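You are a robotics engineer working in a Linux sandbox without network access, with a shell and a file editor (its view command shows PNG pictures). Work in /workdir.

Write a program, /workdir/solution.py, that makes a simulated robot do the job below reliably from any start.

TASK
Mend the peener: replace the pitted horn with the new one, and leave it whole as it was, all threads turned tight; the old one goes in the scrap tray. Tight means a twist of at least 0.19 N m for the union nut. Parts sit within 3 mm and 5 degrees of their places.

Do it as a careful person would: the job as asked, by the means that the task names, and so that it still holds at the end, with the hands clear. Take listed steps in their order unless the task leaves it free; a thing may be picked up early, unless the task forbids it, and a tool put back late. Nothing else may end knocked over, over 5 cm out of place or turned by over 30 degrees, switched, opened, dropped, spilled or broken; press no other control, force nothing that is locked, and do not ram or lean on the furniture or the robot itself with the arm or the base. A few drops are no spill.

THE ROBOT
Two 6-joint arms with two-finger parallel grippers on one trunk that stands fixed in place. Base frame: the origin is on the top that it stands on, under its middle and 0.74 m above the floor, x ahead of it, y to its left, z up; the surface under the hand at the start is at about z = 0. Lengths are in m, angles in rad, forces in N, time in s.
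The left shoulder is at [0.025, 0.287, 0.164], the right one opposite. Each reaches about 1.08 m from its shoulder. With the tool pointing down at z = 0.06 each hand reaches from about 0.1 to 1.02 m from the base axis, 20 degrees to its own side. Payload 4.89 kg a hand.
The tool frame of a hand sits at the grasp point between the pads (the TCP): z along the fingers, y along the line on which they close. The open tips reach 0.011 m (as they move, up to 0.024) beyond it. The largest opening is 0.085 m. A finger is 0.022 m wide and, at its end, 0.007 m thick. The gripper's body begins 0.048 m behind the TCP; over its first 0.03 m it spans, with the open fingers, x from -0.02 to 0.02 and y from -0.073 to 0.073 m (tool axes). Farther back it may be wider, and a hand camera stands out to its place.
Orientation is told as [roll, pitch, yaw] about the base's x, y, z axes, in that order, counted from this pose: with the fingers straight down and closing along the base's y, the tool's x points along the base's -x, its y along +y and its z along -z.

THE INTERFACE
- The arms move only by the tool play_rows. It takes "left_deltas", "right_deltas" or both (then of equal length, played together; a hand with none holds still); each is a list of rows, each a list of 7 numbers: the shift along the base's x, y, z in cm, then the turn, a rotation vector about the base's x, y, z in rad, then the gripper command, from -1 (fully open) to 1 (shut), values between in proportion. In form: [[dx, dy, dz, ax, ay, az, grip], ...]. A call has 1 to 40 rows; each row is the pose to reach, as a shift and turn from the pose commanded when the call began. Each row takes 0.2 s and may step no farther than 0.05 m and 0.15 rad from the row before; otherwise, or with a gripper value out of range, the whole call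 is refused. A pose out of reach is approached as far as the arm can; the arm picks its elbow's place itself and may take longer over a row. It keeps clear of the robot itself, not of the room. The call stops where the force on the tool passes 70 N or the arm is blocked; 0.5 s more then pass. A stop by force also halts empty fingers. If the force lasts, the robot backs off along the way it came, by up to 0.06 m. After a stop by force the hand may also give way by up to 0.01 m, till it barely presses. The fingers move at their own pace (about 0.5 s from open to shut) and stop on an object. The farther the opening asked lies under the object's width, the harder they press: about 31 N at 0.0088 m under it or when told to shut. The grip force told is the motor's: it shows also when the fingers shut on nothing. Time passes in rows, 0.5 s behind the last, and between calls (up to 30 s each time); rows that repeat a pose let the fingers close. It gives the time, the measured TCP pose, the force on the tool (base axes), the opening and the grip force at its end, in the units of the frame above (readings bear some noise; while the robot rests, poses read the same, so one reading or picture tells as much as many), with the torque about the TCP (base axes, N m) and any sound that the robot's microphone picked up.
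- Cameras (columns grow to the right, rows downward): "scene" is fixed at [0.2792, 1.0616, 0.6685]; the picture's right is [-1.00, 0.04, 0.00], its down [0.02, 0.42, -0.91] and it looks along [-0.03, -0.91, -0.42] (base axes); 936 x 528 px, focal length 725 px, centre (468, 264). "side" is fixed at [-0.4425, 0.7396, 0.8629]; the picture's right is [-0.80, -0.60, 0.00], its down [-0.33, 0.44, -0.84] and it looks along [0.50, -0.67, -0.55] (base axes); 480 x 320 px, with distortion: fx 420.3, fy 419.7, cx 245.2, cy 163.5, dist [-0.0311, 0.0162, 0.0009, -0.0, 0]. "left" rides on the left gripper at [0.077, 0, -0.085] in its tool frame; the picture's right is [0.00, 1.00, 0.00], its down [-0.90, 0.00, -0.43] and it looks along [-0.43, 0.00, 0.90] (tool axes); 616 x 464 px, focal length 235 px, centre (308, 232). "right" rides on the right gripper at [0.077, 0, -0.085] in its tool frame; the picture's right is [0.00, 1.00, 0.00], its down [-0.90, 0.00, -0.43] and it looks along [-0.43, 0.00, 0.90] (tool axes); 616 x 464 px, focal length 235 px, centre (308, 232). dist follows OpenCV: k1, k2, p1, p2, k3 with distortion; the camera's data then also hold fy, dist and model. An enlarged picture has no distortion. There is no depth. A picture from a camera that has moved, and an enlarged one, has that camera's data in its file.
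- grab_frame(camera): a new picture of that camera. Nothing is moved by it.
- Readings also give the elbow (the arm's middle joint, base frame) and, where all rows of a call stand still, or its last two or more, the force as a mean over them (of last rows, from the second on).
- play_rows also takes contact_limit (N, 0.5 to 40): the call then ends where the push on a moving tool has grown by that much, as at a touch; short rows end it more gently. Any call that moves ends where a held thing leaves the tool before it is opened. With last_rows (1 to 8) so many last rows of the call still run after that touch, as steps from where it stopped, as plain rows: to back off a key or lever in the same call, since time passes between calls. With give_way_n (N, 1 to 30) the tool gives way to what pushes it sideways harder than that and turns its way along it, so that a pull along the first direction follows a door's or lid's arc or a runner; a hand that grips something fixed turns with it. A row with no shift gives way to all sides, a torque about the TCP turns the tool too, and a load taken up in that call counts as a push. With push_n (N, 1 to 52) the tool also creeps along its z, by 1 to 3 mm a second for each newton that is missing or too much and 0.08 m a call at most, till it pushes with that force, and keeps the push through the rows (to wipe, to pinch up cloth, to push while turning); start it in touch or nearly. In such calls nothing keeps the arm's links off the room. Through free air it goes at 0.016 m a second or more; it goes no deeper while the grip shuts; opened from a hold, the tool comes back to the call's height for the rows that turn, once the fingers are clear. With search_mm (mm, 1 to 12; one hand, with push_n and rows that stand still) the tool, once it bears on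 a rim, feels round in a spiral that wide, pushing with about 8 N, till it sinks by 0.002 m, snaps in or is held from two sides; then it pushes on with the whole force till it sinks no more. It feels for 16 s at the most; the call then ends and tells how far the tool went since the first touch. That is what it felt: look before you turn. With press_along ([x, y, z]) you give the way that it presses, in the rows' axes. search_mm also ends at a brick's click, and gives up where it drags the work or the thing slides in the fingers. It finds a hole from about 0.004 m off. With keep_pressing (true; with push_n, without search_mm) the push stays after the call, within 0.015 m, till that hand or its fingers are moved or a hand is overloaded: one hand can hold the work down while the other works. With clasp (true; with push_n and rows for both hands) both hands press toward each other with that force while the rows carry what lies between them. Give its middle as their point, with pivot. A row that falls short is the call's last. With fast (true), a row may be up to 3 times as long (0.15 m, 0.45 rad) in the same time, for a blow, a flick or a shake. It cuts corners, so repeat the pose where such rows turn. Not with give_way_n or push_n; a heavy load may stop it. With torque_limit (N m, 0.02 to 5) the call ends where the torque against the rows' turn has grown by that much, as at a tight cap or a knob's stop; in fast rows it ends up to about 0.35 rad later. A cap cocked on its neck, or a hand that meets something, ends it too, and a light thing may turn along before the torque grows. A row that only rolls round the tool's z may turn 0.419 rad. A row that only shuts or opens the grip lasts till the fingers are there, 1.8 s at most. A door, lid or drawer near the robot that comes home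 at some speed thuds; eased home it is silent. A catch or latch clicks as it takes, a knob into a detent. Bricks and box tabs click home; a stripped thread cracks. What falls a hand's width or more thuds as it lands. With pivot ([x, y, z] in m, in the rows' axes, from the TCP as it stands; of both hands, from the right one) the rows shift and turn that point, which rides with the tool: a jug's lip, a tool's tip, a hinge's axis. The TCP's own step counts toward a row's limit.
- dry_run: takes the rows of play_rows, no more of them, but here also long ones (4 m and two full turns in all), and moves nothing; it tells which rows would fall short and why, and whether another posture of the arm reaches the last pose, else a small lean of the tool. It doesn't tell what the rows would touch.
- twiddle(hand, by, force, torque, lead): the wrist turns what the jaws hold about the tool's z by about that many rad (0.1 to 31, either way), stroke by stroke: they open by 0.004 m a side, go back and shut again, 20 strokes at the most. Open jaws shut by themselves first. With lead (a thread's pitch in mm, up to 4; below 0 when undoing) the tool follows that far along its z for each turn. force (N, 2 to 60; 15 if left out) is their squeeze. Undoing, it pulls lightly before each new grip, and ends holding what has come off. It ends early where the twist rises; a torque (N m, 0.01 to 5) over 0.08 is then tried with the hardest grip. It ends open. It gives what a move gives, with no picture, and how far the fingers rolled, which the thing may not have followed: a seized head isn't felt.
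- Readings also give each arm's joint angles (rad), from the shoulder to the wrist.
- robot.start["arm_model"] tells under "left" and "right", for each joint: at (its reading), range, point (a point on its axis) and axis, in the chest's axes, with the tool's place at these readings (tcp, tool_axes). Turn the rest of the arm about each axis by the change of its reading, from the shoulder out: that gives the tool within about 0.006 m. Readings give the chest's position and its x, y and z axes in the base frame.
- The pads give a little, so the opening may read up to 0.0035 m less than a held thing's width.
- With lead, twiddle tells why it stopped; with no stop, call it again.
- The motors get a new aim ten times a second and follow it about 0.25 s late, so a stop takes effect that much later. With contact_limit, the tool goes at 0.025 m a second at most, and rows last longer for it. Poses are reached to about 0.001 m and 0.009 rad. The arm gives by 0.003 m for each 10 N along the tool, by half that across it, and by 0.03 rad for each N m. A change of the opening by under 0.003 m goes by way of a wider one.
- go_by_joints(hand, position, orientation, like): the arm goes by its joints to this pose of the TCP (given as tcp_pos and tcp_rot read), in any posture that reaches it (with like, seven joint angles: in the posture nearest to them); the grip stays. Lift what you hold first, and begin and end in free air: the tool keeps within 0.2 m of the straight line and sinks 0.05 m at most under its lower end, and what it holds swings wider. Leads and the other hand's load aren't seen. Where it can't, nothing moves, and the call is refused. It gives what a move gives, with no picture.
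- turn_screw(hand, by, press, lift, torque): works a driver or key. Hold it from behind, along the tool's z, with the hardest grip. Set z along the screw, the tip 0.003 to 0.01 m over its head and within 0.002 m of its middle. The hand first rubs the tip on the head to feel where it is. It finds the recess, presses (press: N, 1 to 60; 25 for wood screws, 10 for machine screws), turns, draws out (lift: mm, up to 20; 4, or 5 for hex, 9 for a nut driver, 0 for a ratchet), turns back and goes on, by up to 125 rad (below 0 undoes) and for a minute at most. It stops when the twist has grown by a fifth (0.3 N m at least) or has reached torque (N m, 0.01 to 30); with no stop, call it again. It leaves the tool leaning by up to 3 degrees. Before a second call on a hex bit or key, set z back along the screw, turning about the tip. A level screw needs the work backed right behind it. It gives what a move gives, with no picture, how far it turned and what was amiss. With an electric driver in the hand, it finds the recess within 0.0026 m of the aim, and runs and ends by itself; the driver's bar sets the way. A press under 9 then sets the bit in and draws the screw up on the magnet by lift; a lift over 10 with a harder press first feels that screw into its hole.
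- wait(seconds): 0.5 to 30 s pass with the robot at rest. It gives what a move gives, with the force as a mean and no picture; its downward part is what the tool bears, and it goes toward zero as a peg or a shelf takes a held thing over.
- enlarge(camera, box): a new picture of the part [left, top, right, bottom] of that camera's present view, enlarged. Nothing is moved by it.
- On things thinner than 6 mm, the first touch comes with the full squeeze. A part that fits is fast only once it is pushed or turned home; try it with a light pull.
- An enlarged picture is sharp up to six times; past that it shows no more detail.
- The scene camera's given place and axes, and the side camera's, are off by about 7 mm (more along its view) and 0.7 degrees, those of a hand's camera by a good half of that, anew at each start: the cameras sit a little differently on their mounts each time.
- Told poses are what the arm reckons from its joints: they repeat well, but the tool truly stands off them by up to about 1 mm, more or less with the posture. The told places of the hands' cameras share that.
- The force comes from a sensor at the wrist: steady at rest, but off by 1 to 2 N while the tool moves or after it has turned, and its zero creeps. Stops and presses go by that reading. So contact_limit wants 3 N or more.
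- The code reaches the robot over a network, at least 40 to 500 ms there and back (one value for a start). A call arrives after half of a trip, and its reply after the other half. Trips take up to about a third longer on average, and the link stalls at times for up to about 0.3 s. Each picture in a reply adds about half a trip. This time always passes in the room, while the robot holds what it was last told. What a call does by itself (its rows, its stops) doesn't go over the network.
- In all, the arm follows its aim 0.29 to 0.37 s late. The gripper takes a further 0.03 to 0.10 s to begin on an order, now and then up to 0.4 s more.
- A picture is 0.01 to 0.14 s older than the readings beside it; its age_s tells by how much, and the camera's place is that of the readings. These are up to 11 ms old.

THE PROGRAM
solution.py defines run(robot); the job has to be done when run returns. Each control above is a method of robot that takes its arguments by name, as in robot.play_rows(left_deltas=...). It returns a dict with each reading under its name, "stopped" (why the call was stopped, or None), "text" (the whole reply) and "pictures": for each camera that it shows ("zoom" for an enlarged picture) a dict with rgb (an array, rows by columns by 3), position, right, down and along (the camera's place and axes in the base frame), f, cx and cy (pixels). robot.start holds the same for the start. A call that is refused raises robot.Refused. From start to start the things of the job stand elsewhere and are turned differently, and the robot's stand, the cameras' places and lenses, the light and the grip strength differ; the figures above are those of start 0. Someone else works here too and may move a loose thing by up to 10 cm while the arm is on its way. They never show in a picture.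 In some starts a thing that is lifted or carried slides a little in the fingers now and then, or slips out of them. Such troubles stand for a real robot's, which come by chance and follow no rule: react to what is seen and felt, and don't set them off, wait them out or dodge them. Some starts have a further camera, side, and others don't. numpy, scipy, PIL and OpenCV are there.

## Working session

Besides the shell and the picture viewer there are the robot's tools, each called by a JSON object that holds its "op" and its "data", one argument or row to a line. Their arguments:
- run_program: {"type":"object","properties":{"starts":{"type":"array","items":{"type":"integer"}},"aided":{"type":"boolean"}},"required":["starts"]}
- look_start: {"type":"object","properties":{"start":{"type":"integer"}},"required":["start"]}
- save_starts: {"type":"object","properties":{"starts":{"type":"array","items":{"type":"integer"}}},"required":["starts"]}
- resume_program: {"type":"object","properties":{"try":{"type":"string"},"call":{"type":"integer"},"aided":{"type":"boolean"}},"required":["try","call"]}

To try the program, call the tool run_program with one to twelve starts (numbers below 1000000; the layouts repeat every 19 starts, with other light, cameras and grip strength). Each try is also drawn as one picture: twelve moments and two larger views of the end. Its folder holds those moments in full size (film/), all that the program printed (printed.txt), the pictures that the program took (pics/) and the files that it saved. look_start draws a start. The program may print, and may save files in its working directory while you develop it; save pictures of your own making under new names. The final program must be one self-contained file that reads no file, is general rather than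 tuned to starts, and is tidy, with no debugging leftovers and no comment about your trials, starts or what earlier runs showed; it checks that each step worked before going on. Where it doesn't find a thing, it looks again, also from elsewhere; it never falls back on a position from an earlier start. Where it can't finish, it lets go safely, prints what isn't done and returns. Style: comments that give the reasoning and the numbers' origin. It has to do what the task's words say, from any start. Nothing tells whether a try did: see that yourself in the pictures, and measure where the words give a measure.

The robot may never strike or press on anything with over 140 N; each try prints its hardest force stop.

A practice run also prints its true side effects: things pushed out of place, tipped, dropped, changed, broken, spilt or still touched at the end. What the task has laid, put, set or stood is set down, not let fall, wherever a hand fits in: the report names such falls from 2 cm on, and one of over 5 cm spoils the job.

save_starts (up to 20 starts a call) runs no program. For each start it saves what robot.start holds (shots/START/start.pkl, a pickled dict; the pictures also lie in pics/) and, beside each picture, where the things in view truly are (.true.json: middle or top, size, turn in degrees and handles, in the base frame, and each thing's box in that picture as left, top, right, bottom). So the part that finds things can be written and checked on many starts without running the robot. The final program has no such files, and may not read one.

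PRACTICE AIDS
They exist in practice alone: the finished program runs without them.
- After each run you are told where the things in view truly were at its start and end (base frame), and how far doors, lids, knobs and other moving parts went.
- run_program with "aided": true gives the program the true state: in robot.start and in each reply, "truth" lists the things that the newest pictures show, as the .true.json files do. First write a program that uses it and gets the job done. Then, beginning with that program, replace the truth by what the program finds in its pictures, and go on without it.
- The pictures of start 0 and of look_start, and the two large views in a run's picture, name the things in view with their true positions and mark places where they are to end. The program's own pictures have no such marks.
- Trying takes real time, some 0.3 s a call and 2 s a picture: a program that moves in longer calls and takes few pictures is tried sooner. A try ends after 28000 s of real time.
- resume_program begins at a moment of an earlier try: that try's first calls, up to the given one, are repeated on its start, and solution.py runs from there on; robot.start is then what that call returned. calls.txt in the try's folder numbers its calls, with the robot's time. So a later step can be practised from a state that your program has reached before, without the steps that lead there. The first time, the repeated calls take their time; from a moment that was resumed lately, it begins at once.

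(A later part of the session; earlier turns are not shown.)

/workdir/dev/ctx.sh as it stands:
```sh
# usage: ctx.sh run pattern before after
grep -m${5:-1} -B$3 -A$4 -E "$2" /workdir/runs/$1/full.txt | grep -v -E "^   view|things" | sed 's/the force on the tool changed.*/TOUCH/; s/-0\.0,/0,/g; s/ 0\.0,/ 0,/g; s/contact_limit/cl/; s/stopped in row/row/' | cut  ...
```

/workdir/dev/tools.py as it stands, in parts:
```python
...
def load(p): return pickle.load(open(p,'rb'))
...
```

```bash
cd /workdir && grep -vE "likeness|candidate|peener shift|marks" runs/012_start31/log.txt | cut -c1-200 | sed -n 1,140p
```

```text
== finding the peener 0.0 cpu 0
peener [ 0.2715 -0.048   0.1   ] 0.43360967805202894
calibration [ 4.1672 -2.2897 -1.5725  2.3244  0.2904  1.0703 -2.3084  0.4598] [ 4.2895 -2.1191 -1.43    2.3707  3.2377 -0.8409 -5.0731 -5.5881]
things ('tray', (array([ 0.3465, -0.2685]), 0)) ('leaflet', (array([0.4575, 0.0525]), -8)) ('stand', (array([0.3345, 0.15  ]), 0)) ('plate', (array([ 0.2715, -0.0525]), 0))
== finding the new horn 37.7 cpu 7
  measured new horn mid [ 0.268  -0.0916  0.0384] foot 0.0109 tilt 1.1 bearing -76
  plan new horn left 9.46 lean 30
== taking off the union nut 58.1 cpu 16
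  plan union nut left 0.14 lean 0
     in hand 0.53 [-0.8 -0.9 -0. ] 0.1 deg | 0.56 [-0.8 -1.   0. ] 0.4 deg |
     ground shown 0.77 wrong 0.000
     rests at 0.4
     moved [0.2318 0.4883 0.    ]
== taking off the shot chamber 170.1 cpu 18
  plan shot chamber left 0.15 lean 0
     in hand 0.72 [-0.2 -0.9 -0. ] 0.1 deg | 0.74 [-0.2 -1.   0.2] 0.4 deg |
     ground shown 0.88 wrong 0.011
     rests at 0.1
     moved [0.3081 0.1054 0.    ]
== taking off the guide sleeve 199.8 cpu 20
  plan guide sleeve left 0.15 lean 0
     in hand 0.66 [ 0.2 -0.6 -0. ] 0.0 deg | 0.67 [ 0.3 -0.6 -0.6] 0.6 deg |
     ground shown 0.90 wrong 0.003
     rests at -0.2
     moved [ 0.5494 -0.2912  0.    ]
== scrapping the pitted horn 230.9 cpu 22
  plan pitted horn left 2.28 lean 55
     in hand 0.61 [ 0.2 -0.2  0. ] 0.0 deg | 0.63 [-0.6 -0.2  0.8] 0.4 deg |
     ground shown 1.00 wrong 0.000
     rests at -0.5
     moved [-0.1972 -2.9645  0.    ]
== putting on the new horn 267.3 cpu 26
  plan new horn left 0.77 lean 0
     moved [ 0.192  -0.8454  0.    ]
     moved [0.1431 0.5099 0.    ]
     in hand 0.36 [-0.3 -0.4 -0. ] 0.0 deg | 0.42 [-0.6 -0.6  1. ] 0.7 deg |
     seated at 0.2 [ 0.1046 -0.5864  0.1914]
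== putting on the guide sleeve 300.4 cpu 27
  plan guide sleeve left 0.00 lean 0
     moved [-0.2539  0.17    0.    ]
     moved [ 0.1147 -0.1261  0.    ]
     in hand 0.29 [-1.1 -0.4 -0. ] 0.0 deg | 0.63 [-0.2 -0.8 -2.7] 0.3 deg |
     seated at -3.2 [ 0.2901 -0.1026 -3.1145]
== putting on the shot chamber 335.7 cpu 29
  plan shot chamber left 0.00 lean 0
     moved [-0.2916 -0.2206  0.    ]
     moved [0.1107 0.2324 0.    ]
     in hand 0.69 [-0.4 -0.9 -0. ] 0.1 deg | 0.70 [-0.1 -1.  -0.4] 0.1 deg |
     seated at -0.3 [ 0.1498  0.2792 -0.2845]
== putting on the union nut 368.7 cpu 31
  plan union nut left 0.00 lean 0
     moved [ 0.0327 -0.3263  0.    ]
     moved [0.2395 0.5918 0.    ]
     in hand 0.12 [-0.1 -0.5 -0. ] 0.0 deg | 0.29 [-0.1 -0.9 12. ] 9.2 deg |
TROUBLE putting on the union nut it has touched the peener too early
== putting on the union nut 393.1 cpu 33
things ('tray', (array([ 0.3465, -0.27  ]), 0)) ('leaflet', (array([0.4575, 0.0525]), -8)) ('stand', (array([ 0.5835, -0.0015]), -9)) ('plate', (array([ 0.2715, -0.045 ]), 0))
     in hand 0.11 [-0.2 -0.2 -0. ] 0.0 deg | 0.25 [-2.4 -0.9 -0.8] 20.3 deg |
TROUBLE putting on the union nut it has touched the peener too early
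== putting on the union nut 415.1 cpu 37
things ('tray', (array([ 0.3465, -0.27  ]), 0)) ('leaflet', (array([0.456, 0.048]), -8)) ('stand', (array([ 0.5835, -0.0015]), -9)) ('plate', (array([ 0.2715, -0.0465]), 0))
     in hand 0.10 [-0. -0. -0.] 0.0 deg | 0.28 [-8.2  0.4  4.2] 21.6 deg |
     seated at 21.4 [-0.4013  0.3212 21.4996]
TROUBLE putting on the union nut it has stopped 21 mm over its seat
== putting on the union nut 443.5 cpu 40
things ('tray', (array([ 0.3465, -0.27  ]), 0)) ('leaflet', (array([0.456, 0.048]), -8)) ('stand', (array([ 0.5835, -0.0015]), -9)) ('plate', (array([ 0.2715, -0.0465]), 0))
     in hand 0.11 [ 0.1 -0.2 -0. ] 0.0 deg | 0.28 [ 3.  -0.8 11.9] 2.7 deg |
     seated at 21.9 [-0.0371  0.5351 21.9996]
TROUBLE putting on the union nut it has stopped 22 mm over its seat
== putting on the union nut 473.1 cpu 44
things ('tray', (array([ 0.3465, -0.27  ]), 0)) ('leaflet', (array([0.456, 0.048]), -8)) ('stand', (array([ 0.5835, -0.0015]), -9)) ('plate', (array([ 0.2715, -0.0465]), 0))
     in hand 0.10 [-0.1 -0.3 -0. ] 0.0 deg | 0.33 [-12.8  -0.4  11.7] 21.9 deg |
TROUBLE putting on the union nut it has touched the peener too early
== putting on the union nut 494.6 cpu 48
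things ('tray', (array([ 0.3465, -0.27  ]), 0)) ('leaflet', (array([0.456, 0.048]), -8)) ('stand', (array([ 0.5835, -0.0015]), -9)) ('plate', (array([ 0.2715, -0.045 ]), 0))
     in hand 0.25 [0.2 0.  0. ] 0.0 deg | 0.50 [13.3  0.1 13.5] 21.3 deg |
     seated at 0.4 [-0.7658  0.1665  0.5038]
== tightening the union nut 525.9 cpu 52
  plan union nut left 0.00 lean 0
     turned 24.97 of 25.13
     twist 0.250 roll 2.687
     twist 0.280 roll 2.659
     twist 0.300 roll 2.631
     twist 0.320 roll 2.598
     twist 0.340 roll 2.572
     twist 0.350 roll 2.542
     twist 0.370 roll 2.511
== checking on the pitted horn 636.0 cpu 53
     moved [1.4676 0.2483 0.    ]
END 644.9 cpu 53
```

```bash
cd /workdir && bash dev/ctx.sh 012_start31 "== putting on the union nut" 0 40
```

```text
== putting on the union nut 368.7 cpu 31
  plan union nut left 0.00 lean 0
   #189 l 1 [0.0, 0, 0, 0, 0, 0, -0.43]  t 371.2 [0.2752, -0.0508, 0.1836] [0.003, 0, 1.309] [-0.7, -0.2, -0.5] [0.03, -0.1, -0.03] 0.0608 0.0  
   #191 l 6 [-5.0, -12.89, -8.29, 0, 0, -0.26, -0.43]  t 373.8 [0.2245, -0.1801, 0.1012] [-0.002, 0.002, 1.051] [-1.1, 0.1, -1.1] [-0.03, -0.17, 0.0] 0.0608 0.1  
     moved [ 0.0327 -0.3263  0.    ]
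     likeness union nut 0.62 warmth 0.27
   #193 l 15 [0.03, -0.01, -7.02, 0, 0, 0, -0.43] {'cl': 5} t 378.3 [0.2248, -0.1804, 0.0306] [-0.002, 0.001, 1.044] [-0.1, 0.2, 0.0] [-0.01, -0.02, 0.01] 0.0608 0.0  
     moved [0.2395 0.5918 0.    ]
     likeness union nut 0.53 warmth 0.31
   #195 l 1 [0.04, 0.08, 0, 0, 0, 0, -0.43]  t 380.0 [0.2252, -0.1792, 0.0306] [-0.002, 0.001, 1.044] [0.4, -0.2, 0.3] [0.03, 0.06, 0.0] 0.0608 0.0  
   #196 l 1 [0.0, 0, 0, 0, 0, 0, 0.19]  t 381.4 [0.2252, -0.1791, 0.0307] [-0.002, 0.001, 1.044] [0.1, 0.5, 0.3] [-0.01, -0.04, -0.01] 0.0459 31.1  
   TRUTH union nut [0.225, -0.18, 0.02] z[0.0, 0.039] y3.0 t0
   #197 l 17 [0.0, 0, 8.0, 0, 0, 0, 0.19] {'cl': 20} t 385.8 [0.2254, -0.1791, 0.1101] [-0.002, 0.001, 1.044] [0.8, 0.7, -2.3] [-0.1, 0.11, -0.02] 0.0459 30.9  
   TRUTH union nut [0.225, -0.179, 0.076] z[0.057, 0.096] y4.0 t0
   TRUTH union nut [0.225, -0.179, 0.077] z[0.057, 0.096] y4.0 t0
   #199 l 6 [5.03, 12.81, 7.82, 0, 0, 0.26, 0.19]  t 388.8 [0.2761, -0.0507, 0.1882] [-0.002, -0.004, 1.309] [0.7, -0.3, -1.8] [0.02, 0.11, -0.01] 0.0459 30.8  
   TRUTH horn [0.275, -0.05, 0.093] z[0.065, 0.12] y98.0 t0
   TRUTH shot chamber [0.275, -0.05, 0.121] z[0.1, 0.142] y-108.0 t0
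   TRUTH union nut [0.276, -0.049, 0.155] z[0.131, 0.179] y18.0 t8
   TRUTH guide sleeve [0.275, -0.05, 0.089] z[0.078, 0.1] y-104.0 t0
   TRUTH union nut [0.276, -0.049, 0.155] z[0.132, 0.179] y18.0 t8
     in hand 0.12 [-0.1 -0.5 -0. ] 0.0 deg | 0.29 [-0.1 -0.9 12. ] 9.2 deg |
     peener shift [0.2036 0.2967 0.    ] [ 0.276  -0.0507  0.    ]
   #202 l 11 [0.01, 0.02, -4.58, 0, 0, 0, 0.19] {'cl': 5} t 393.1 [0.2762, -0.0514, 0.1609] [0.0, -0.004, 1.309] [-0.2, 0.7, -1.6] [-0.1, -0.02, -0.01] 0.0459 31.1 row 10 (left hand): TOUCH
   TRUTH guide sleeve [0.275, -0.049, 0.089] z[0.078, 0.1] y-104.0 t0
   TRUTH shot chamber [0.276, -0.05, 0.121] z[0.1, 0.142] y-107.0 t0
   TRUTH union nut [0.276, -0.05, 0.128] z[0.106, 0.151] y19.0 t5
TROUBLE putting on the union nut it has touched the peener too early
== putting on the union nut 393.1 cpu 33
   #203 l 7 [0.0, 0, 3.0, 0, 0, 0, 0.19] {'cl': 20} t 395.6 [0.2758, -0.0505, 0.191] [0.0, -0.002, 1.309] [0.3, -0.3, -2.6] [0.03, 0.04, -0.01] 0.0459 30.7  
   TRUTH union nut [0.276, -0.05, 0.158] z[0.136, 0.18] y19.0 t5
   TRUTH union nut [0.276, -0.05, 0.158] z[0.136, 0.181] y19.0 t5
   #205 l 11 [-5.61, 17.11, 16.91, 0, 0, -1.31, 0.19]  t 399.1 [0.2196, 0.1202, 0.3602] [0.002, 0.003, 0.002] [-2.2, 1.9, -3.8] [-0.21, -0.32, 0.02] 0.0459 30.1  
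   TRUTH shot chamber [0.275, -0.05, 0.121] z[0.1, 0.142] y-107.0 t0
   TRUTH union nut [0.22, 0.121, 0.327] z[0.305, 0.35] y-56.0 t5
   TRUTH union nut [0.22, 0.121, 0.327] z[0.305, 0.349] y-56.0 t5
```

```bash
cd /workdir && bash dev/ctx.sh 012_start20 "SOUND" 14 12; echo; bash dev/ctx.sh 012_start26 "TROUBLE" 14 6; grep -h "in hand" runs/012_start{20,26,30,33}/log.txt
```

```text
   #55 l 1 [0.0, 0, 0, 0, 0, 0, 0.19]  t 113.9 [0.1249, -0.0498, 0.1069] [-0.002, 0, 2.435] [2.8, 2.3, 0.3] [0.07, -0.02, 0.03] 0.0465 33.0  
   TRUTH union nut [0.125, -0.05, 0.096] z[0.076, 0.115] y109.0 t0
   #56 l 39 [0.0, 0, 0.13, 0, 0, 5.4, 0.19] {'torque_limit': 1.5} t 122.6 [0.125, -0.0499, 0.108] [0.0, 0.004, 1.55] [-6.3, -0.3, -3.4] [-0.01, -0.91, -0.06] 0.0459 32.9  
   TRUTH union nut [0.125, -0.05, 0.097] z[0.077, 0.117] y56.0 t0
   #57 l 1 [0.0, 0, 0, 0, 0, 0, -0.43]  t 123.8 [0.1246, -0.0503, 0.1079] [0.0, 0.004, 1.552] [-6.5, 0, -3.3] [-0.06, -0.84, -0.01] 0.0607 0.0  
   #58 l 14 [0, 0, 0, 0, 0, -5.4, -0.43]  t 127.5 [0.1242, -0.0508, 0.1074] [0.002, 0.002, 2.431] [-0.2, 0.3, 0.1] [-0.06, -0.04, -0.01] 0.0607 0.1  
   #59 l 1 [0.0, 0, 0, 0, 0, 0, 0.19]  t 128.7 [0.1248, -0.05, 0.1076] [0.0, 0.002, 2.431] [2.3, 2.6, 0.9] [0.01, -0.05, -0.03] 0.0469 32.8  
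   #60 l 39 [0.0, 0, 0.13, 0, 0, 5.4, 0.19] {'torque_limit': 1.5} t 137.3 [0.1246, -0.0501, 0.1088] [0.002, 0.002, 1.548] [-6.0, 0, -2.9] [-0.04, -0.81, 0.0] 0.0469 33.2  
   TRUTH union nut [0.125, -0.05, 0.098] z[0.078, 0.117] y6.0 t0
   #61 l 7 [0.0, 0, 0.6, 0, 0, 0, 0.19] {'cl': 10} t 139.5 [0.1244, -0.05, 0.1146] [0.002, 0.002, 1.548] [-0.7, 0.1, -2.5] [-0.04, -0.11, -0.01] 0.0469 33.0  
   TRUTH union nut [0.125, -0.05, 0.104] z[0.084, 0.123] y6.0 t0
   #62 l 16 [0.0, 0, 7.5, 0, 0, 0, 0.19] {'cl': 20} t 143.6 [0.1242, -0.0496, 0.19] [0.002, 0.002, 1.548] [-0.4, 0.6, -2.5] [-0.08, -0.05, 0.02] 0.0465 32.7  
   TRUTH union nut [0.124, -0.05, 0.179] z[0.159, 0.199] y6.0 t0
   #64 l 6 [13.08, -5.5, -7.94, 0, 0, 0.02, 0.19]  t 146.3 [0.2552, -0.105, 0.1113] [0.0, 0.005, 1.574] [0.5, -0.4, 0.0] [0.06, 0.07, 0.03] 0.0347 0.0  ['heard: thud']
   SOUND 64 ['heard: thud']
   TRUTH union nut [0.256, -0.109, 0.021] z[0.001, 0.041] y15.0 t0
TROUBLE taking off the union nut it is no longer in the fingers
== taking off the union nut 146.3 cpu 18
   #65 l 1 [0.0, 0, 0, 0, 0, 0, -0.43]  t 147.5 [0.2552, -0.1051, 0.1108] [0.0, 0.005, 1.574] [0.4, 0.1, 0.5] [-0.02, 0.06, 0.02] 0.0607 0.0  
   TRUTH union nut [0.256, -0.109, 0.02] z[0.0, 0.039] y15.0 t0
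   #67 l 13 [-3.51, 22.5, 24.91, 0, 0, -1.57, -0.43]  t 151.1 [0.2197, 0.1198, 0.3595] [-0.005, 0.002, -0.004] [2.9, -0.1, 1.6] [0.05, 0.4, 0.03] 0.0607 0.0  
   TRUTH guide sleeve [0.125, -0.05, 0.089] z[0.078, 0.1] y-90.0 t0
   #70 l 5 [16.01, -11.99, 0.01, 0, 0, 0, -0.43]  t 153.3 [0.38, -0.0008, 0.3601] [0.003, 0.003, 0.002] [2.7, 0.4, 1.8] [-0.07, 0.34, 0.0] 0.0607 0.0  
   #73 l 6 [-18.0, -13.98, 0, 0, 0, 0, -0.43]  t 155.7 [0.1999, -0.1393, 0.36] [0.004, 0, 0.002] [3.1, 0.3, 1.2] [-0.02, 0.42, 0.03] 0.0607 0.1  

     moved [ 0.3811 -0.1232  0.    ]
     likeness new horn 0.65 warmth 0.26
   #130 l 17 [0.03, 0, -8.0, 0, 0, 0, 0.25] {'cl': 5} t 260.2 [0.1971, 0.2544, 0.0266] [-0.002, 0.881, -1.579] [-0.3, 0.3, 0.2] [-0.05, -0.02, -0.03] 0.0317 0.1  
     moved [-0.2094  0.463   0.    ]
     likeness new horn 0.61 warmth 0.34
   #132 l 1 [-0.01, 0.05, 0, 0, 0, 0, 0.25]  t 261.5 [0.197, 0.2544, 0.0266] [-0.002, 0.881, -1.579] [-0.5, -0.1, 0.2] [-0.02, -0.04, -0.05] 0.0317 0.1  
   #133 l 1 [0.0, 0, 0, 0, 0, 0, 0.86]  t 262.7 [0.1967, 0.2552, 0.0267] [-0.002, 0.881, -1.579] [-0.7, 0.8, 0.5] [-0.08, -0.05, -0.06] 0.018 42.9  
   TRUTH horn [0.196, 0.283, 0.012] z[-0.004, 0.028] y43.0 t96
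   #134 l 17 [0.0, 0, 8.0, 0, 0, 0, 0.86] {'cl': 20} t 266.9 [0.1965, 0.2553, 0.1065] [-0.002, 0.881, -1.579] [0.3, -0.4, -1.2] [0.08, 0.02, 0.01] 0.018 42.9  
   TRUTH horn [0.196, 0.283, 0.091] z[0.075, 0.107] y43.0 t96
   #136 l 18 [11.27, -19.71, 4.08, -1.5, -0.86, 0.79, 0.86]  t 271.3 [0.2936, 0.091, 0.1665] [0.279, -0.573, -0.749] [2.1, -3.9, 2.7] [0.5, 0.47, 0.35] 0.005 0.0 row 17 (left hand): the held thing left the tool; the commanded pose is now th
   SOUND 136 ['heard: thud']
   TRUTH horn [0.213, 0.13, 0.012] z[-0.005, 0.029] y25.0 t96
TROUBLE putting on the new horn the part has slipped out of the fingers
== putting on the new horn 271.3 cpu 26
   #137 l 1 [0.0, 0, 0, 0, 0, 0, 0.25]  t 272.5 [0.2927, 0.0925, 0.1668] [0.288, -0.563, -0.756] [2.2, -4.7, 3.5] [0.57, 0.5, 0.39] 0.0324 0.2  
   TRUTH horn [0.188, 0.08, 0.012] z[-0.004, 0.027] y89.0 t96
   #139 l 8 [-7.36, 2.9, 19.35, -0.05, 0.64, 0.64, 0.25]  t 275.2 [0.2189, 0.1218, 0.3611] [0.009, 0.009, -0.005] [0.7, -3.7, 1.0] [0.49, 0.07, -0.01] 0.0324 0.1  
   #142 l 5 [16.03, -12.05, -0.03, 0, 0, 0, 0.25]  t 277.4 [0.3795, 0.0013, 0.3602] [0.011, 0.009, -0.007] [0.2, -4.3, 1.3] [0.55, -0.01, 0.02] 0.0324 0.0  
     in hand 0.71 [-0.2  0.8 -0. ] 0.1 deg | 0.74 [ 0.1  0.9 -0.4] 0.3 deg |
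     in hand 0.18 [ 0.  -0.3  0. ] 0.0 deg | 0.64 [-0.5  0.7 -2.9] 0.8 deg |
     in hand 0.66 [0.  0.6 0. ] 0.0 deg | 0.69 [-0.3  0.7  1.1] 0.2 deg |
     in hand 0.36 [-0.1 -0.  -0. ] 0.0 deg | 0.60 [-0.2 -0.1  3.1] 5.2 deg |
     in hand 0.29 [ 0.5 -0.4  0. ] 0.0 deg | 0.56 [ 0.8 -0.3  3.7] 3.0 deg |
     in hand 0.54 [-0.1 -0.4 -0. ] 0.0 deg | 0.59 [-0.3 -0.6 -0.3] 1.1 deg |
     in hand 0.66 [-0.4 -0.  -0. ] 0.1 deg | 0.67 [-0.1 -0.  -0.4] 0.1 deg |
     in hand 0.53 [-0.1 -0.3 -0. ] 0.1 deg | 0.57 [ 0.3 -0.3 -0.2] 0.7 deg |
     in hand 0.58 [1.2 0.6 0. ] 0.0 deg | 0.62 [ 1.7  0.7 -0. ] 0.5 deg |
     in hand 0.70 [0.1 0.6 0. ] 0.0 deg | 0.70 [0.1 0.7 0.1] 0.0 deg |
     in hand 0.63 [0.6 0.3 0. ] 0.1 deg | 0.67 [ 0.5  0.4 -0.3] 1.1 deg |
     in hand 0.47 [ 0.3  0.2 -0. ] 0.0 deg | 0.51 [ 0.9  0.4 -1.4] 0.3 deg |
     in hand 0.59 [-0.6 -0.5 -0. ] 0.2 deg | 0.61 [ 0.2 -0.6 -1.3] 0.4 deg |
     in hand 0.72 [ 0.3 -0.2 -0. ] 0.0 deg | 0.74 [ 0.6 -0.2 -0.8] 0.2 deg |
     in hand 0.59 [ 0.  -0.8  0. ] 0.0 deg | 0.65 [ 0.5 -0.8 -1.3] 0.9 deg |
     in hand 0.71 [-1.  -0.8  0. ] 0.0 deg | 0.73 [-1. -1. -0.] 0.5 deg |
     in hand 0.68 [-0.  -0.1 -0. ] 0.0 deg | 0.71 [ 0.5 -0.1 -0.1] 0.7 deg |
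     in hand 0.62 [-0.2 -0.  -0. ] 0.0 deg | 0.68 [ 0.6 -0.1 -1.8] 0.5 deg |
     in hand 0.69 [-0.  0. -0.] 0.1 deg | 0.73 [ 0.4  0.  -0.7] 0.1 deg |
     in hand 0.17 [ 0.4 -0.2  0. ] 0.0 deg | 0.53 [0.8 0.5 2.7] 0.3 deg |
     in hand 0.59 [-1.2 -0.5 -0. ] 0.1 deg | 0.64 [-1.  -0.6  0.6] 1.0 deg |
     in hand 0.75 [ 0.   0.1 -0. ] 0.0 deg | 0.75 [ 0.1  0.1 -0.1] 0.0 deg |
     in hand 0.71 [-0.2  0.3 -0. ] 0.0 deg | 0.72 [-0.3  0.4  0.1] 0.4 deg |
     in hand 0.43 [ 0.6 -0.2  0. ] 0.0 deg | 0.60 [-1.3  0.5  2.9] 0.5 deg |
     in hand 0.63 [0.1 0.1 0. ] 0.0 deg | 0.65 [-0.1  0.2  0.3] 0.1 deg |
     in hand 0.64 [-0.   0.4 -0. ] 0.0 deg | 0.64 [-0.2  0.4  0.1] 0.6 deg |
     in hand 0.66 [-0.2 -0.2 -0. ] 0.0 deg | 0.67 [-0.2 -0.2  0.2] 0.3 deg |
     in hand 0.52 [ 0.3 -0.3  0. ] 0.1 deg | 0.56 [ 0.6 -0.3  0.1] 0.9 deg |
```

```bash
cd /workdir && grep -c "on the rim" runs/01[12]_*/log.txt; grep -h -B6 -A3 "on the rim" runs/01[12]_*/log.txt | grep -vE "likeness|moved" | cut -c1-150 | head -60; grep -h "seated at" runs/012*/log.txt | awk '{print $3}' | tr '\n' ' '; echo; bash dev/ctx.sh 012_start31 "== putting on the guide" 0 34 | tail -26
```

```text
runs/011_start15/log.txt:1
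runs/011_start2/log.txt:1
runs/012_start19/log.txt:0
runs/012_start20/log.txt:0
runs/012_start22/log.txt:0
runs/012_start23/log.txt:0
runs/012_start24/log.txt:0
runs/012_start26/log.txt:0
runs/012_start27/log.txt:0
runs/012_start30/log.txt:0
runs/012_start31/log.txt:0
runs/012_start33/log.txt:0
runs/012_start36/log.txt:0
runs/012_start37/log.txt:0
     in hand 0.65 -> 0.71 [ 0.537 -0.    -0.579] 0.1 deg
     peener shift [-0.1152  0.0587  0.    ] [0.2747 0.0014 0.    ]
     on the rim at 17.5
     seated at -0.1 [ 1.5109 -2.0088 -0.0005]
     peener shift [ 0.5631 -0.7015  0.    ] [0.2752 0.0007 0.    ]
--
     in hand 0.54 -> 0.54 [ 0.3951  0.     -0.4259] 0.8 deg
     peener shift [1.0269 1.1815 0.    ] [0.2254 0.0519 0.    ]
     on the rim at 10.6
     seated at -0.3 [-0.3946 -1.7436 -0.2733]
     peener shift [ 0.3633 -0.3532  0.    ] [0.2257 0.0515 0.    ]
0.3 -0.2 -0.1 0.6 -0.8 -0.1 0.2 0.3 0.1 0.3 -0.1 0.1 -0.0 -0.0 0.1 0.6 0.0 0.2 -0.0 0.4 -0.1 -0.3 -0.3 0.2 0.4 -0.3 -0.1 1.1 0.2 -3.2 -0.3 21.4 21.9 0.4 0.0 -0.0 -0.2 0.0 0.5 -0.3 -0.2 0.4 0.7 -0.3 0.2 0.2 
     moved [-0.2539  0.17    0.    ]
     likeness guide sleeve 0.78 warmth 0.45
   #153 l 15 [-0.03, -0.01, -7.02, 0, 0, 0, -0.14] {'cl': 5} t 310.0 [0.1954, 0.0747, 0.0323] [-0.004, -0.002, 1.307] [0.6, 0.5, 0.3] [-0.07, 0.08, 0.0] 0.0487 0.1  
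     moved [ 0.1147 -0.1261  0.    ]
     likeness guide sleeve 0.68 warmth 0.47
   #155 l 1 [0.0, 0, 0, 0, 0, 0, 0.47]  t 312.0 [0.1954, 0.0746, 0.0323] [-0.004, -0.002, 1.307] [0.1, 0, -0.1] [0.0, 0, 0.0] 0.0341 31.1  
   TRUTH guide sleeve [0.195, 0.075, 0.011] z[0.0, 0.022] y-90.0 t0
   #156 l 17 [0.0, 0, 8.0, 0, 0, 0, 0.47] {'cl': 20} t 316.4 [0.195, 0.0749, 0.112] [-0.004, -0.002, 1.307] [-0.1, 0.1, -0.7] [-0.01, -0.02, -0.02] 0.0341 31.0  
   TRUTH guide sleeve [0.195, 0.075, 0.093] z[0.082, 0.104] y-93.0 t0
   #158 l 5 [8.07, -12.53, 5.83, 0, 0, 0, 0.47]  t 319.2 [0.2759, -0.0505, 0.1699] [0.002, -0.002, 1.307] [-0.3, 0.1, -0.5] [-0.02, -0.04, 0.0] 0.0341 31.1  
   TRUTH guide sleeve [0.276, -0.05, 0.151] z[0.14, 0.162] y-93.0 t0
     in hand 0.29 [-1.1 -0.4 -0. ] 0.0 deg | 0.63 [-0.2 -0.8 -2.7] 0.3 deg |
     peener shift [-0.0463 -0.2735  0.    ] [ 0.2759 -0.0506  0.    ]
   #161 l 4 [-0.08, -0.01, -1.66, -0.01, 0, 0, 0.47] {'cl': 5} t 322.3 [0.275, -0.0504, 0.1537] [-0.003, 0.005, 1.307] [0.5, 0.9, 0.0] [-0.13, 0.06, 0.01] 0.0341 30.8  
   TRUTH guide sleeve [0.275, -0.05, 0.135] z[0.124, 0.146] y-93.0 t1
   #162 l 1 [0.0, 0, 0, 0, 0, 0, 0.47]  t 323.5 [0.2749, -0.0504, 0.1538] [-0.003, 0.005, 1.307] [0.5, 0.8, 0.5] [-0.11, 0.06, 0.01] 0.0341 30.7  
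   #163 l 10 [0, 0, -1.11, 0, 0, 0, 0.47] {'cl': 10} t 326.5 [0.2752, -0.0505, 0.1426] [-0.003, 0.005, 1.307] [-0.4, -0.2, 0.1] [0.03, -0.05, -0.01] 0.0341 31.2  
   TRUTH guide sleeve [0.275, -0.05, 0.124] z[0.112, 0.135] y-93.0 t1
   #164 l 8 [0, 0, -2.89, 0, 0, 0, 0.47] {'cl': 10} t 329.1 [0.2753, -0.0507, 0.1138] [-0.003, 0.005, 1.307] [0.2, -0.6, -1.2] [0.08, 0.03, 0.01] 0.0335 31.5  
   TRUTH guide sleeve [0.275, -0.05, 0.098] z[0.087, 0.11] y-93.0 t1
   #165 l 9 [0, 0, -1.21, 0, 0, 0, 0.47] {'cl': 10} t 331.9 [0.2753, -0.0507, 0.1045] [-0.004, 0.002, 1.307] [-0.4, 1.4, 8.4] [0.17, 0.14, 0.01] 0.0335 31.0  
   TRUTH guide sleeve [0.275, -0.051, 0.089] z[0.078, 0.1] y-93.0 t1
     seated at -3.2 [ 0.2901 -0.1026 -3.1145]
   #166 l 1 [0.0, 0, 0, 0, 0, 0, -0.14]  t 333.8 [0.2753, -0.0506, 0.1045] [-0.004, 0.003, 1.307] [0.4, 0.6, 0.7] [-0.07, 0.06, 0.0] 0.0487 0.1  
   TRUTH guide sleeve [0.275, -0.05, 0.089] z[0.078, 0.1] y-93.0 t0
   #167 l 4 [0.0, 0, 5.5, 0, 0, 0, -0.14]  t 335.7 [0.2751, -0.0505, 0.1561] [-0.004, 0.003, 1.307] [0.0, 0.3, -0.2] [-0.03, 0.01, -0.02] 0.0487 0.0  
```

```bash
cd /workdir && python3 - <<'E'
import json,glob
f=sorted(glob.glob('shots/0/pics/*scene.true.json'))
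print(f)
d=json.load(open(f[0]))
for x in (d['things'] if isinstance(d,dict) else d): print({k:v for k,v in x.items() if k not in('box',)})
E
grep -vE "likeness|candidate|peener shift|marks|twist" runs/012_start27/log.txt | cut -c1-170 | sed -n 1,50p; cat dev/mock.py
```

```text
['shots/0/pics/000_scene.true.json']
{'name': 'horn', 'centre': [0.083, -0.033, 0.028], 'size': [0.024, 0.024, 0.055], 'yaw': -90.0, 'tilt': 0, 'foot_top_z': [0.0, 0.055]}
{'name': 'shot chamber', 'centre': [0.175, 0.0, 0.121], 'size': [0.034, 0.034, 0.042], 'yaw': -90.0, 'tilt': 0, 'foot_top_z': [0.1, 0.142]}
{'name': 'union nut', 'centre': [0.175, 0.0, 0.092], 'size': [0.047, 0.047, 0.039], 'yaw': -90.0, 'tilt': 0, 'foot_top_z': [0.072, 0.111]}
{'name': 'scrap tray', 'top': [0.245, -0.22, 0.004], 'size': [0.114, 0.094], 'yaw': -90.0}
{'name': 'leaflet', 'centre': [0.452, 0.005, 0.133], 'size': [0.42, 0.193, 0.265], 'yaw': -89.0, 'tilt': 0, 'foot_top_z': [0.0, 0.265]}
{'name': 'grease tub', 'centre': [0.545, -0.61, 0.045], 'size': [0.072, 0.072, 0.09], 'yaw': -105.0, 'tilt': 0, 'foot_top_z': [0.0, 0.09]}
{'name': 'scrap tray', 'centre': [0.245, -0.22, 0.014], 'size': [0.13, 0.11, 0.028], 'yaw': -90.0, 'tilt': 0, 'foot_top_z': [0.0, 0.028]}
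== finding the peener 0.0 cpu 0
peener [ 0.2235 -0.051   0.1   ] 0.4318544195514872
calibration [ 1.0292  0.732   0.2434 -0.411  -0.1342 -1.0545 -1.3439  0.4753] [ 0.9156  0.7831 -0.4007 -0.5238  1.3475 -2.0891  2.3771 -1.9133]
things ('tray', (array([ 0.294 , -0.2685]), 0)) ('leaflet', (array([0.39  , 0.0015]), 2)) ('stand', (array([0.1905, 0.177 ]), 9)) ('plate', (array([ 0.2205, -0.054 ]), 0)
== finding the new horn 30.9 cpu 6
  measured new horn mid [0.2764 0.1903 0.0113] foot 0.0141 tilt 95.8 bearing -19
  plan new horn right 13.85 lean 78
== taking off the union nut 6.7 cpu 16
  plan union nut right 0.16 lean 0
calibration [ 0.0362  0.1852  4.7825 -0.0297  0.164   0.9883  5.5124 -1.056 ] [-0.0608 -0.2657  5.5251  0.4493 -6.378   7.4102  4.2138 -1.1142]
     in hand 0.52 [-0.8 -0.5 -0. ] 0.1 deg | 0.61 [-0.3 -0.6  0.4] 1.1 deg |
     ground shown 0.81 wrong 0.000
     rests at 0.3
     moved [-0.5063 -0.5391  0.    ]
== taking off the shot chamber 183.5 cpu 20
  plan shot chamber right 0.49 lean 15
     in hand 0.66 [-0.2 -0.3 -0. ] 0.1 deg | 0.70 [ 0.3 -0.3 -1. ] 0.1 deg |
     ground shown 1.00 wrong 0.000
     rests at -0.9
     moved [1.1669 0.3095 0.    ]
== taking off the guide sleeve 212.1 cpu 23
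  plan guide sleeve right 0.24 lean 0
  no way to [ 0.2238 -0.0499  0.1099] [ 0.  0. -1.] route
  no way to [ 0.2238 -0.0499  0.1099] [ 0. -0. -1.] route
  no way to [ 0.2238 -0.0499  0.1099] [ 0. -0. -1.] route
  no way to [ 0.2238 -0.0499  0.1099] [ 0. -0. -1.] route
  no way to [ 0.2238 -0.0499  0.1099] [ 0. -0. -1.] route
TROUBLE taking off the guide sleeve the right arm finds no way there
== taking off the guide sleeve 214.2 cpu 24
things ('tray', (array([ 0.294, -0.27 ]), 0)) ('leaflet', (array([ 0.39 , -0.006]), 2)) ('stand', (array([0.1905, 0.1755]), 9)) ('plate', (array([ 0.2205, -0.0465]), 0))
  measured guide sleeve mid [ 0.225  -0.0505  0.0878] foot 0.0772 tilt 2.2 bearing 173
  plan guide sleeve left 1.76 lean 0
     in hand 0.56 [ 0.1 -0.3  0. ] 0.0 deg | 0.66 [ 0.1 -0.4 -0.8] 1.8 deg |
     ground shown 0.92 wrong 0.005
     rests at 0.2
     moved [0.3207 0.1872 0.    ]
== scrapping the pitted horn 272.8 cpu 36
  plan pitted horn left 2.51 lean 65
     in hand 0.63 [ 0.7 -0.7  0. ] 0.0 deg | 0.67 [ 1.2 -0.9 -0.5] 0.0 deg |
     ground shown 1.00 wrong 0.000
     rests at 0.2
     moved [-0.7616 -0.3383  0.    ]
== putting on the new horn 301.3 cpu 38
  plan new horn left 2.53 lean 65
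     moved [-0.1263  0.1577  0.    ]
     moved [ 0.1591 -0.0109  0.    ]
     in hand 0.54 [ 0.5 -0.4  0. ] 0.0 deg | 0.63 [-1.2 -0.5  2.5] 3.7 deg |
     seated at -0.1 [ 0.6319 -0.5403 -0.0663]
== putting on the guide sleeve 331.8 cpu 40
  plan guide sleeve left 0.00 lean 0
from tools import *
L=load('layouts.pkl'); st=load(sorted(glob.glob('../shots/*/start.pkl'))[0])
class Fake:
    class Refused(Exception): pass
    def __init__(s):
        s.start={k:v for k,v in st.items() if k!='pictures'}; s.s=dict(s.start); s.s['text']=''; s.s['stopped']=None; s.s['time_s']=0; s.job=None; s.nut=0
    def dry_run(s,**k): return {'text':'every row is in reach'}
    def play_rows(s,**k):
        h='left' if 'left_deltas' in k else 'right'; rows=np.array(k[h+'_deltas']); assert 1<=len(rows)<=40,len(rows)
        R=S.Rotation.from_rotvec(np.r_[[[0,0,0]],rows[:,3:6]]); da=(R[1:]*R[:-1].inv()).magnitude(); dp=np.linalg.norm(np.diff(np.r_[[[0,0,0]],rows[:,:3]],axis=0),axis=1)
        assert dp.max()<=5 and (da.max()<=.15 or (dp.max()==0 and da.max()<.419)),(dp.max(),da.max())
        r=rows[-1]; d=s.s=dict(s.s)
        d[h+'_tcp_pos']=np.add(d[h+'_tcp_pos'],r[:3]/100); d[h+'_tcp_rot']=(R[-1]*S.Rotation.from_euler('xyz',d[h+'_tcp_rot'])).as_euler('xyz')
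        g=(1-r[6])/2*.085; d[h+'_grasp_force']=0
        for p in (S.NEW_HORN,S.SLEEVE,S.CHAMBER,S.NUT):
            if abs(g-p.width+.012)<1e-5: g=p.width; d[h+'_grasp_force']=31; break
        d[h+'_finger_gap']=g; d['time_s']+=max(.2*len(rows),dp.sum()/2.5 if 'contact_limit' in k else 0)+.8; d['stopped']=None
        if 'contact_limit' in k and .125<dp.max()<=.151 and r[2]<0: d['stopped']='touch'; d[h+'_tcp_pos'][2]+=.006
        if k.get('torque_limit')==.16: d['stopped']='torque'
        d[h+'_wrist_torque']=[0,0,.4 if 0<da.max()<.031 and dp.max()==0 else 0]
        return d
class J(S.Job):
    def calibrate(s): s.look_round(s.scene.peener.p+S.UP*.11,(.09,0,0,0),.1); s.arm.calibrated=True
    def confirm(s,p): return s.scene.parts[p]
    def check_grip(s): pass
    def check_ground(s,p): print('   at',S.tell(s.held,p),'tool slant %.0f'%(180-np.degrees(s.arm.pose.tilt)))
    def sight_peener(s,*a): pass
S.Arm.look=lambda *a:None; S.Arm.look_closely=lambda *a:None
def setup(s):
    T=L[s]; j=J(Fake()); sc=j.scene
    def P(n,dx=0): c=T[n]['centre']; return S.upright(c[0],c[1],0,np.radians(T[n]['yaw']+90))@S.upright(dx,0)
    j.arm=j.arms[1]; j.use(j.arms[0]); j.survey(S.STATIONS[0])
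    sc.peener=P('union nut'); sc.parts={p:sc.seat(p) for p in (S.OLD_HORN,S.SLEEVE,S.CHAMBER)}; sc.parts[S.NUT]=S.upright(*sc.peener.p[:2],.072)
    j.calibrate()
    sc.tray=P('scrap tray'); sc.stand=P('horn stand'); sc.leaflet=P('leaflet',-.094); sc.bare=np.ones(S.BENCH.shape[:2])
    b={1:-87,2:-38,7:-94,8:-21,17:-84}.get(s); h=T['horn']['centre']
    g=S.NEW_HORN.solid.resting(h[0],h[1],0 if b else h[2]-.028,0 if b is None else S.NEW_HORN.lie,np.radians(b or 0))
    j.look_round(np.array(h),(0,0),.1); sc.parts[S.NEW_HORN]=g
    return j
if __name__=='__main__':
  for s in [int(a) for a in sys.argv[1:]] or range(19):
    print('=======',s); j=setup(s)
    try:
        for x in j.steps()[1:]: j.persist(*x)
        j.leave(); print('END',j.arm.reply['time_s'])
    except S.Trouble as e: print('FAIL',e)
```

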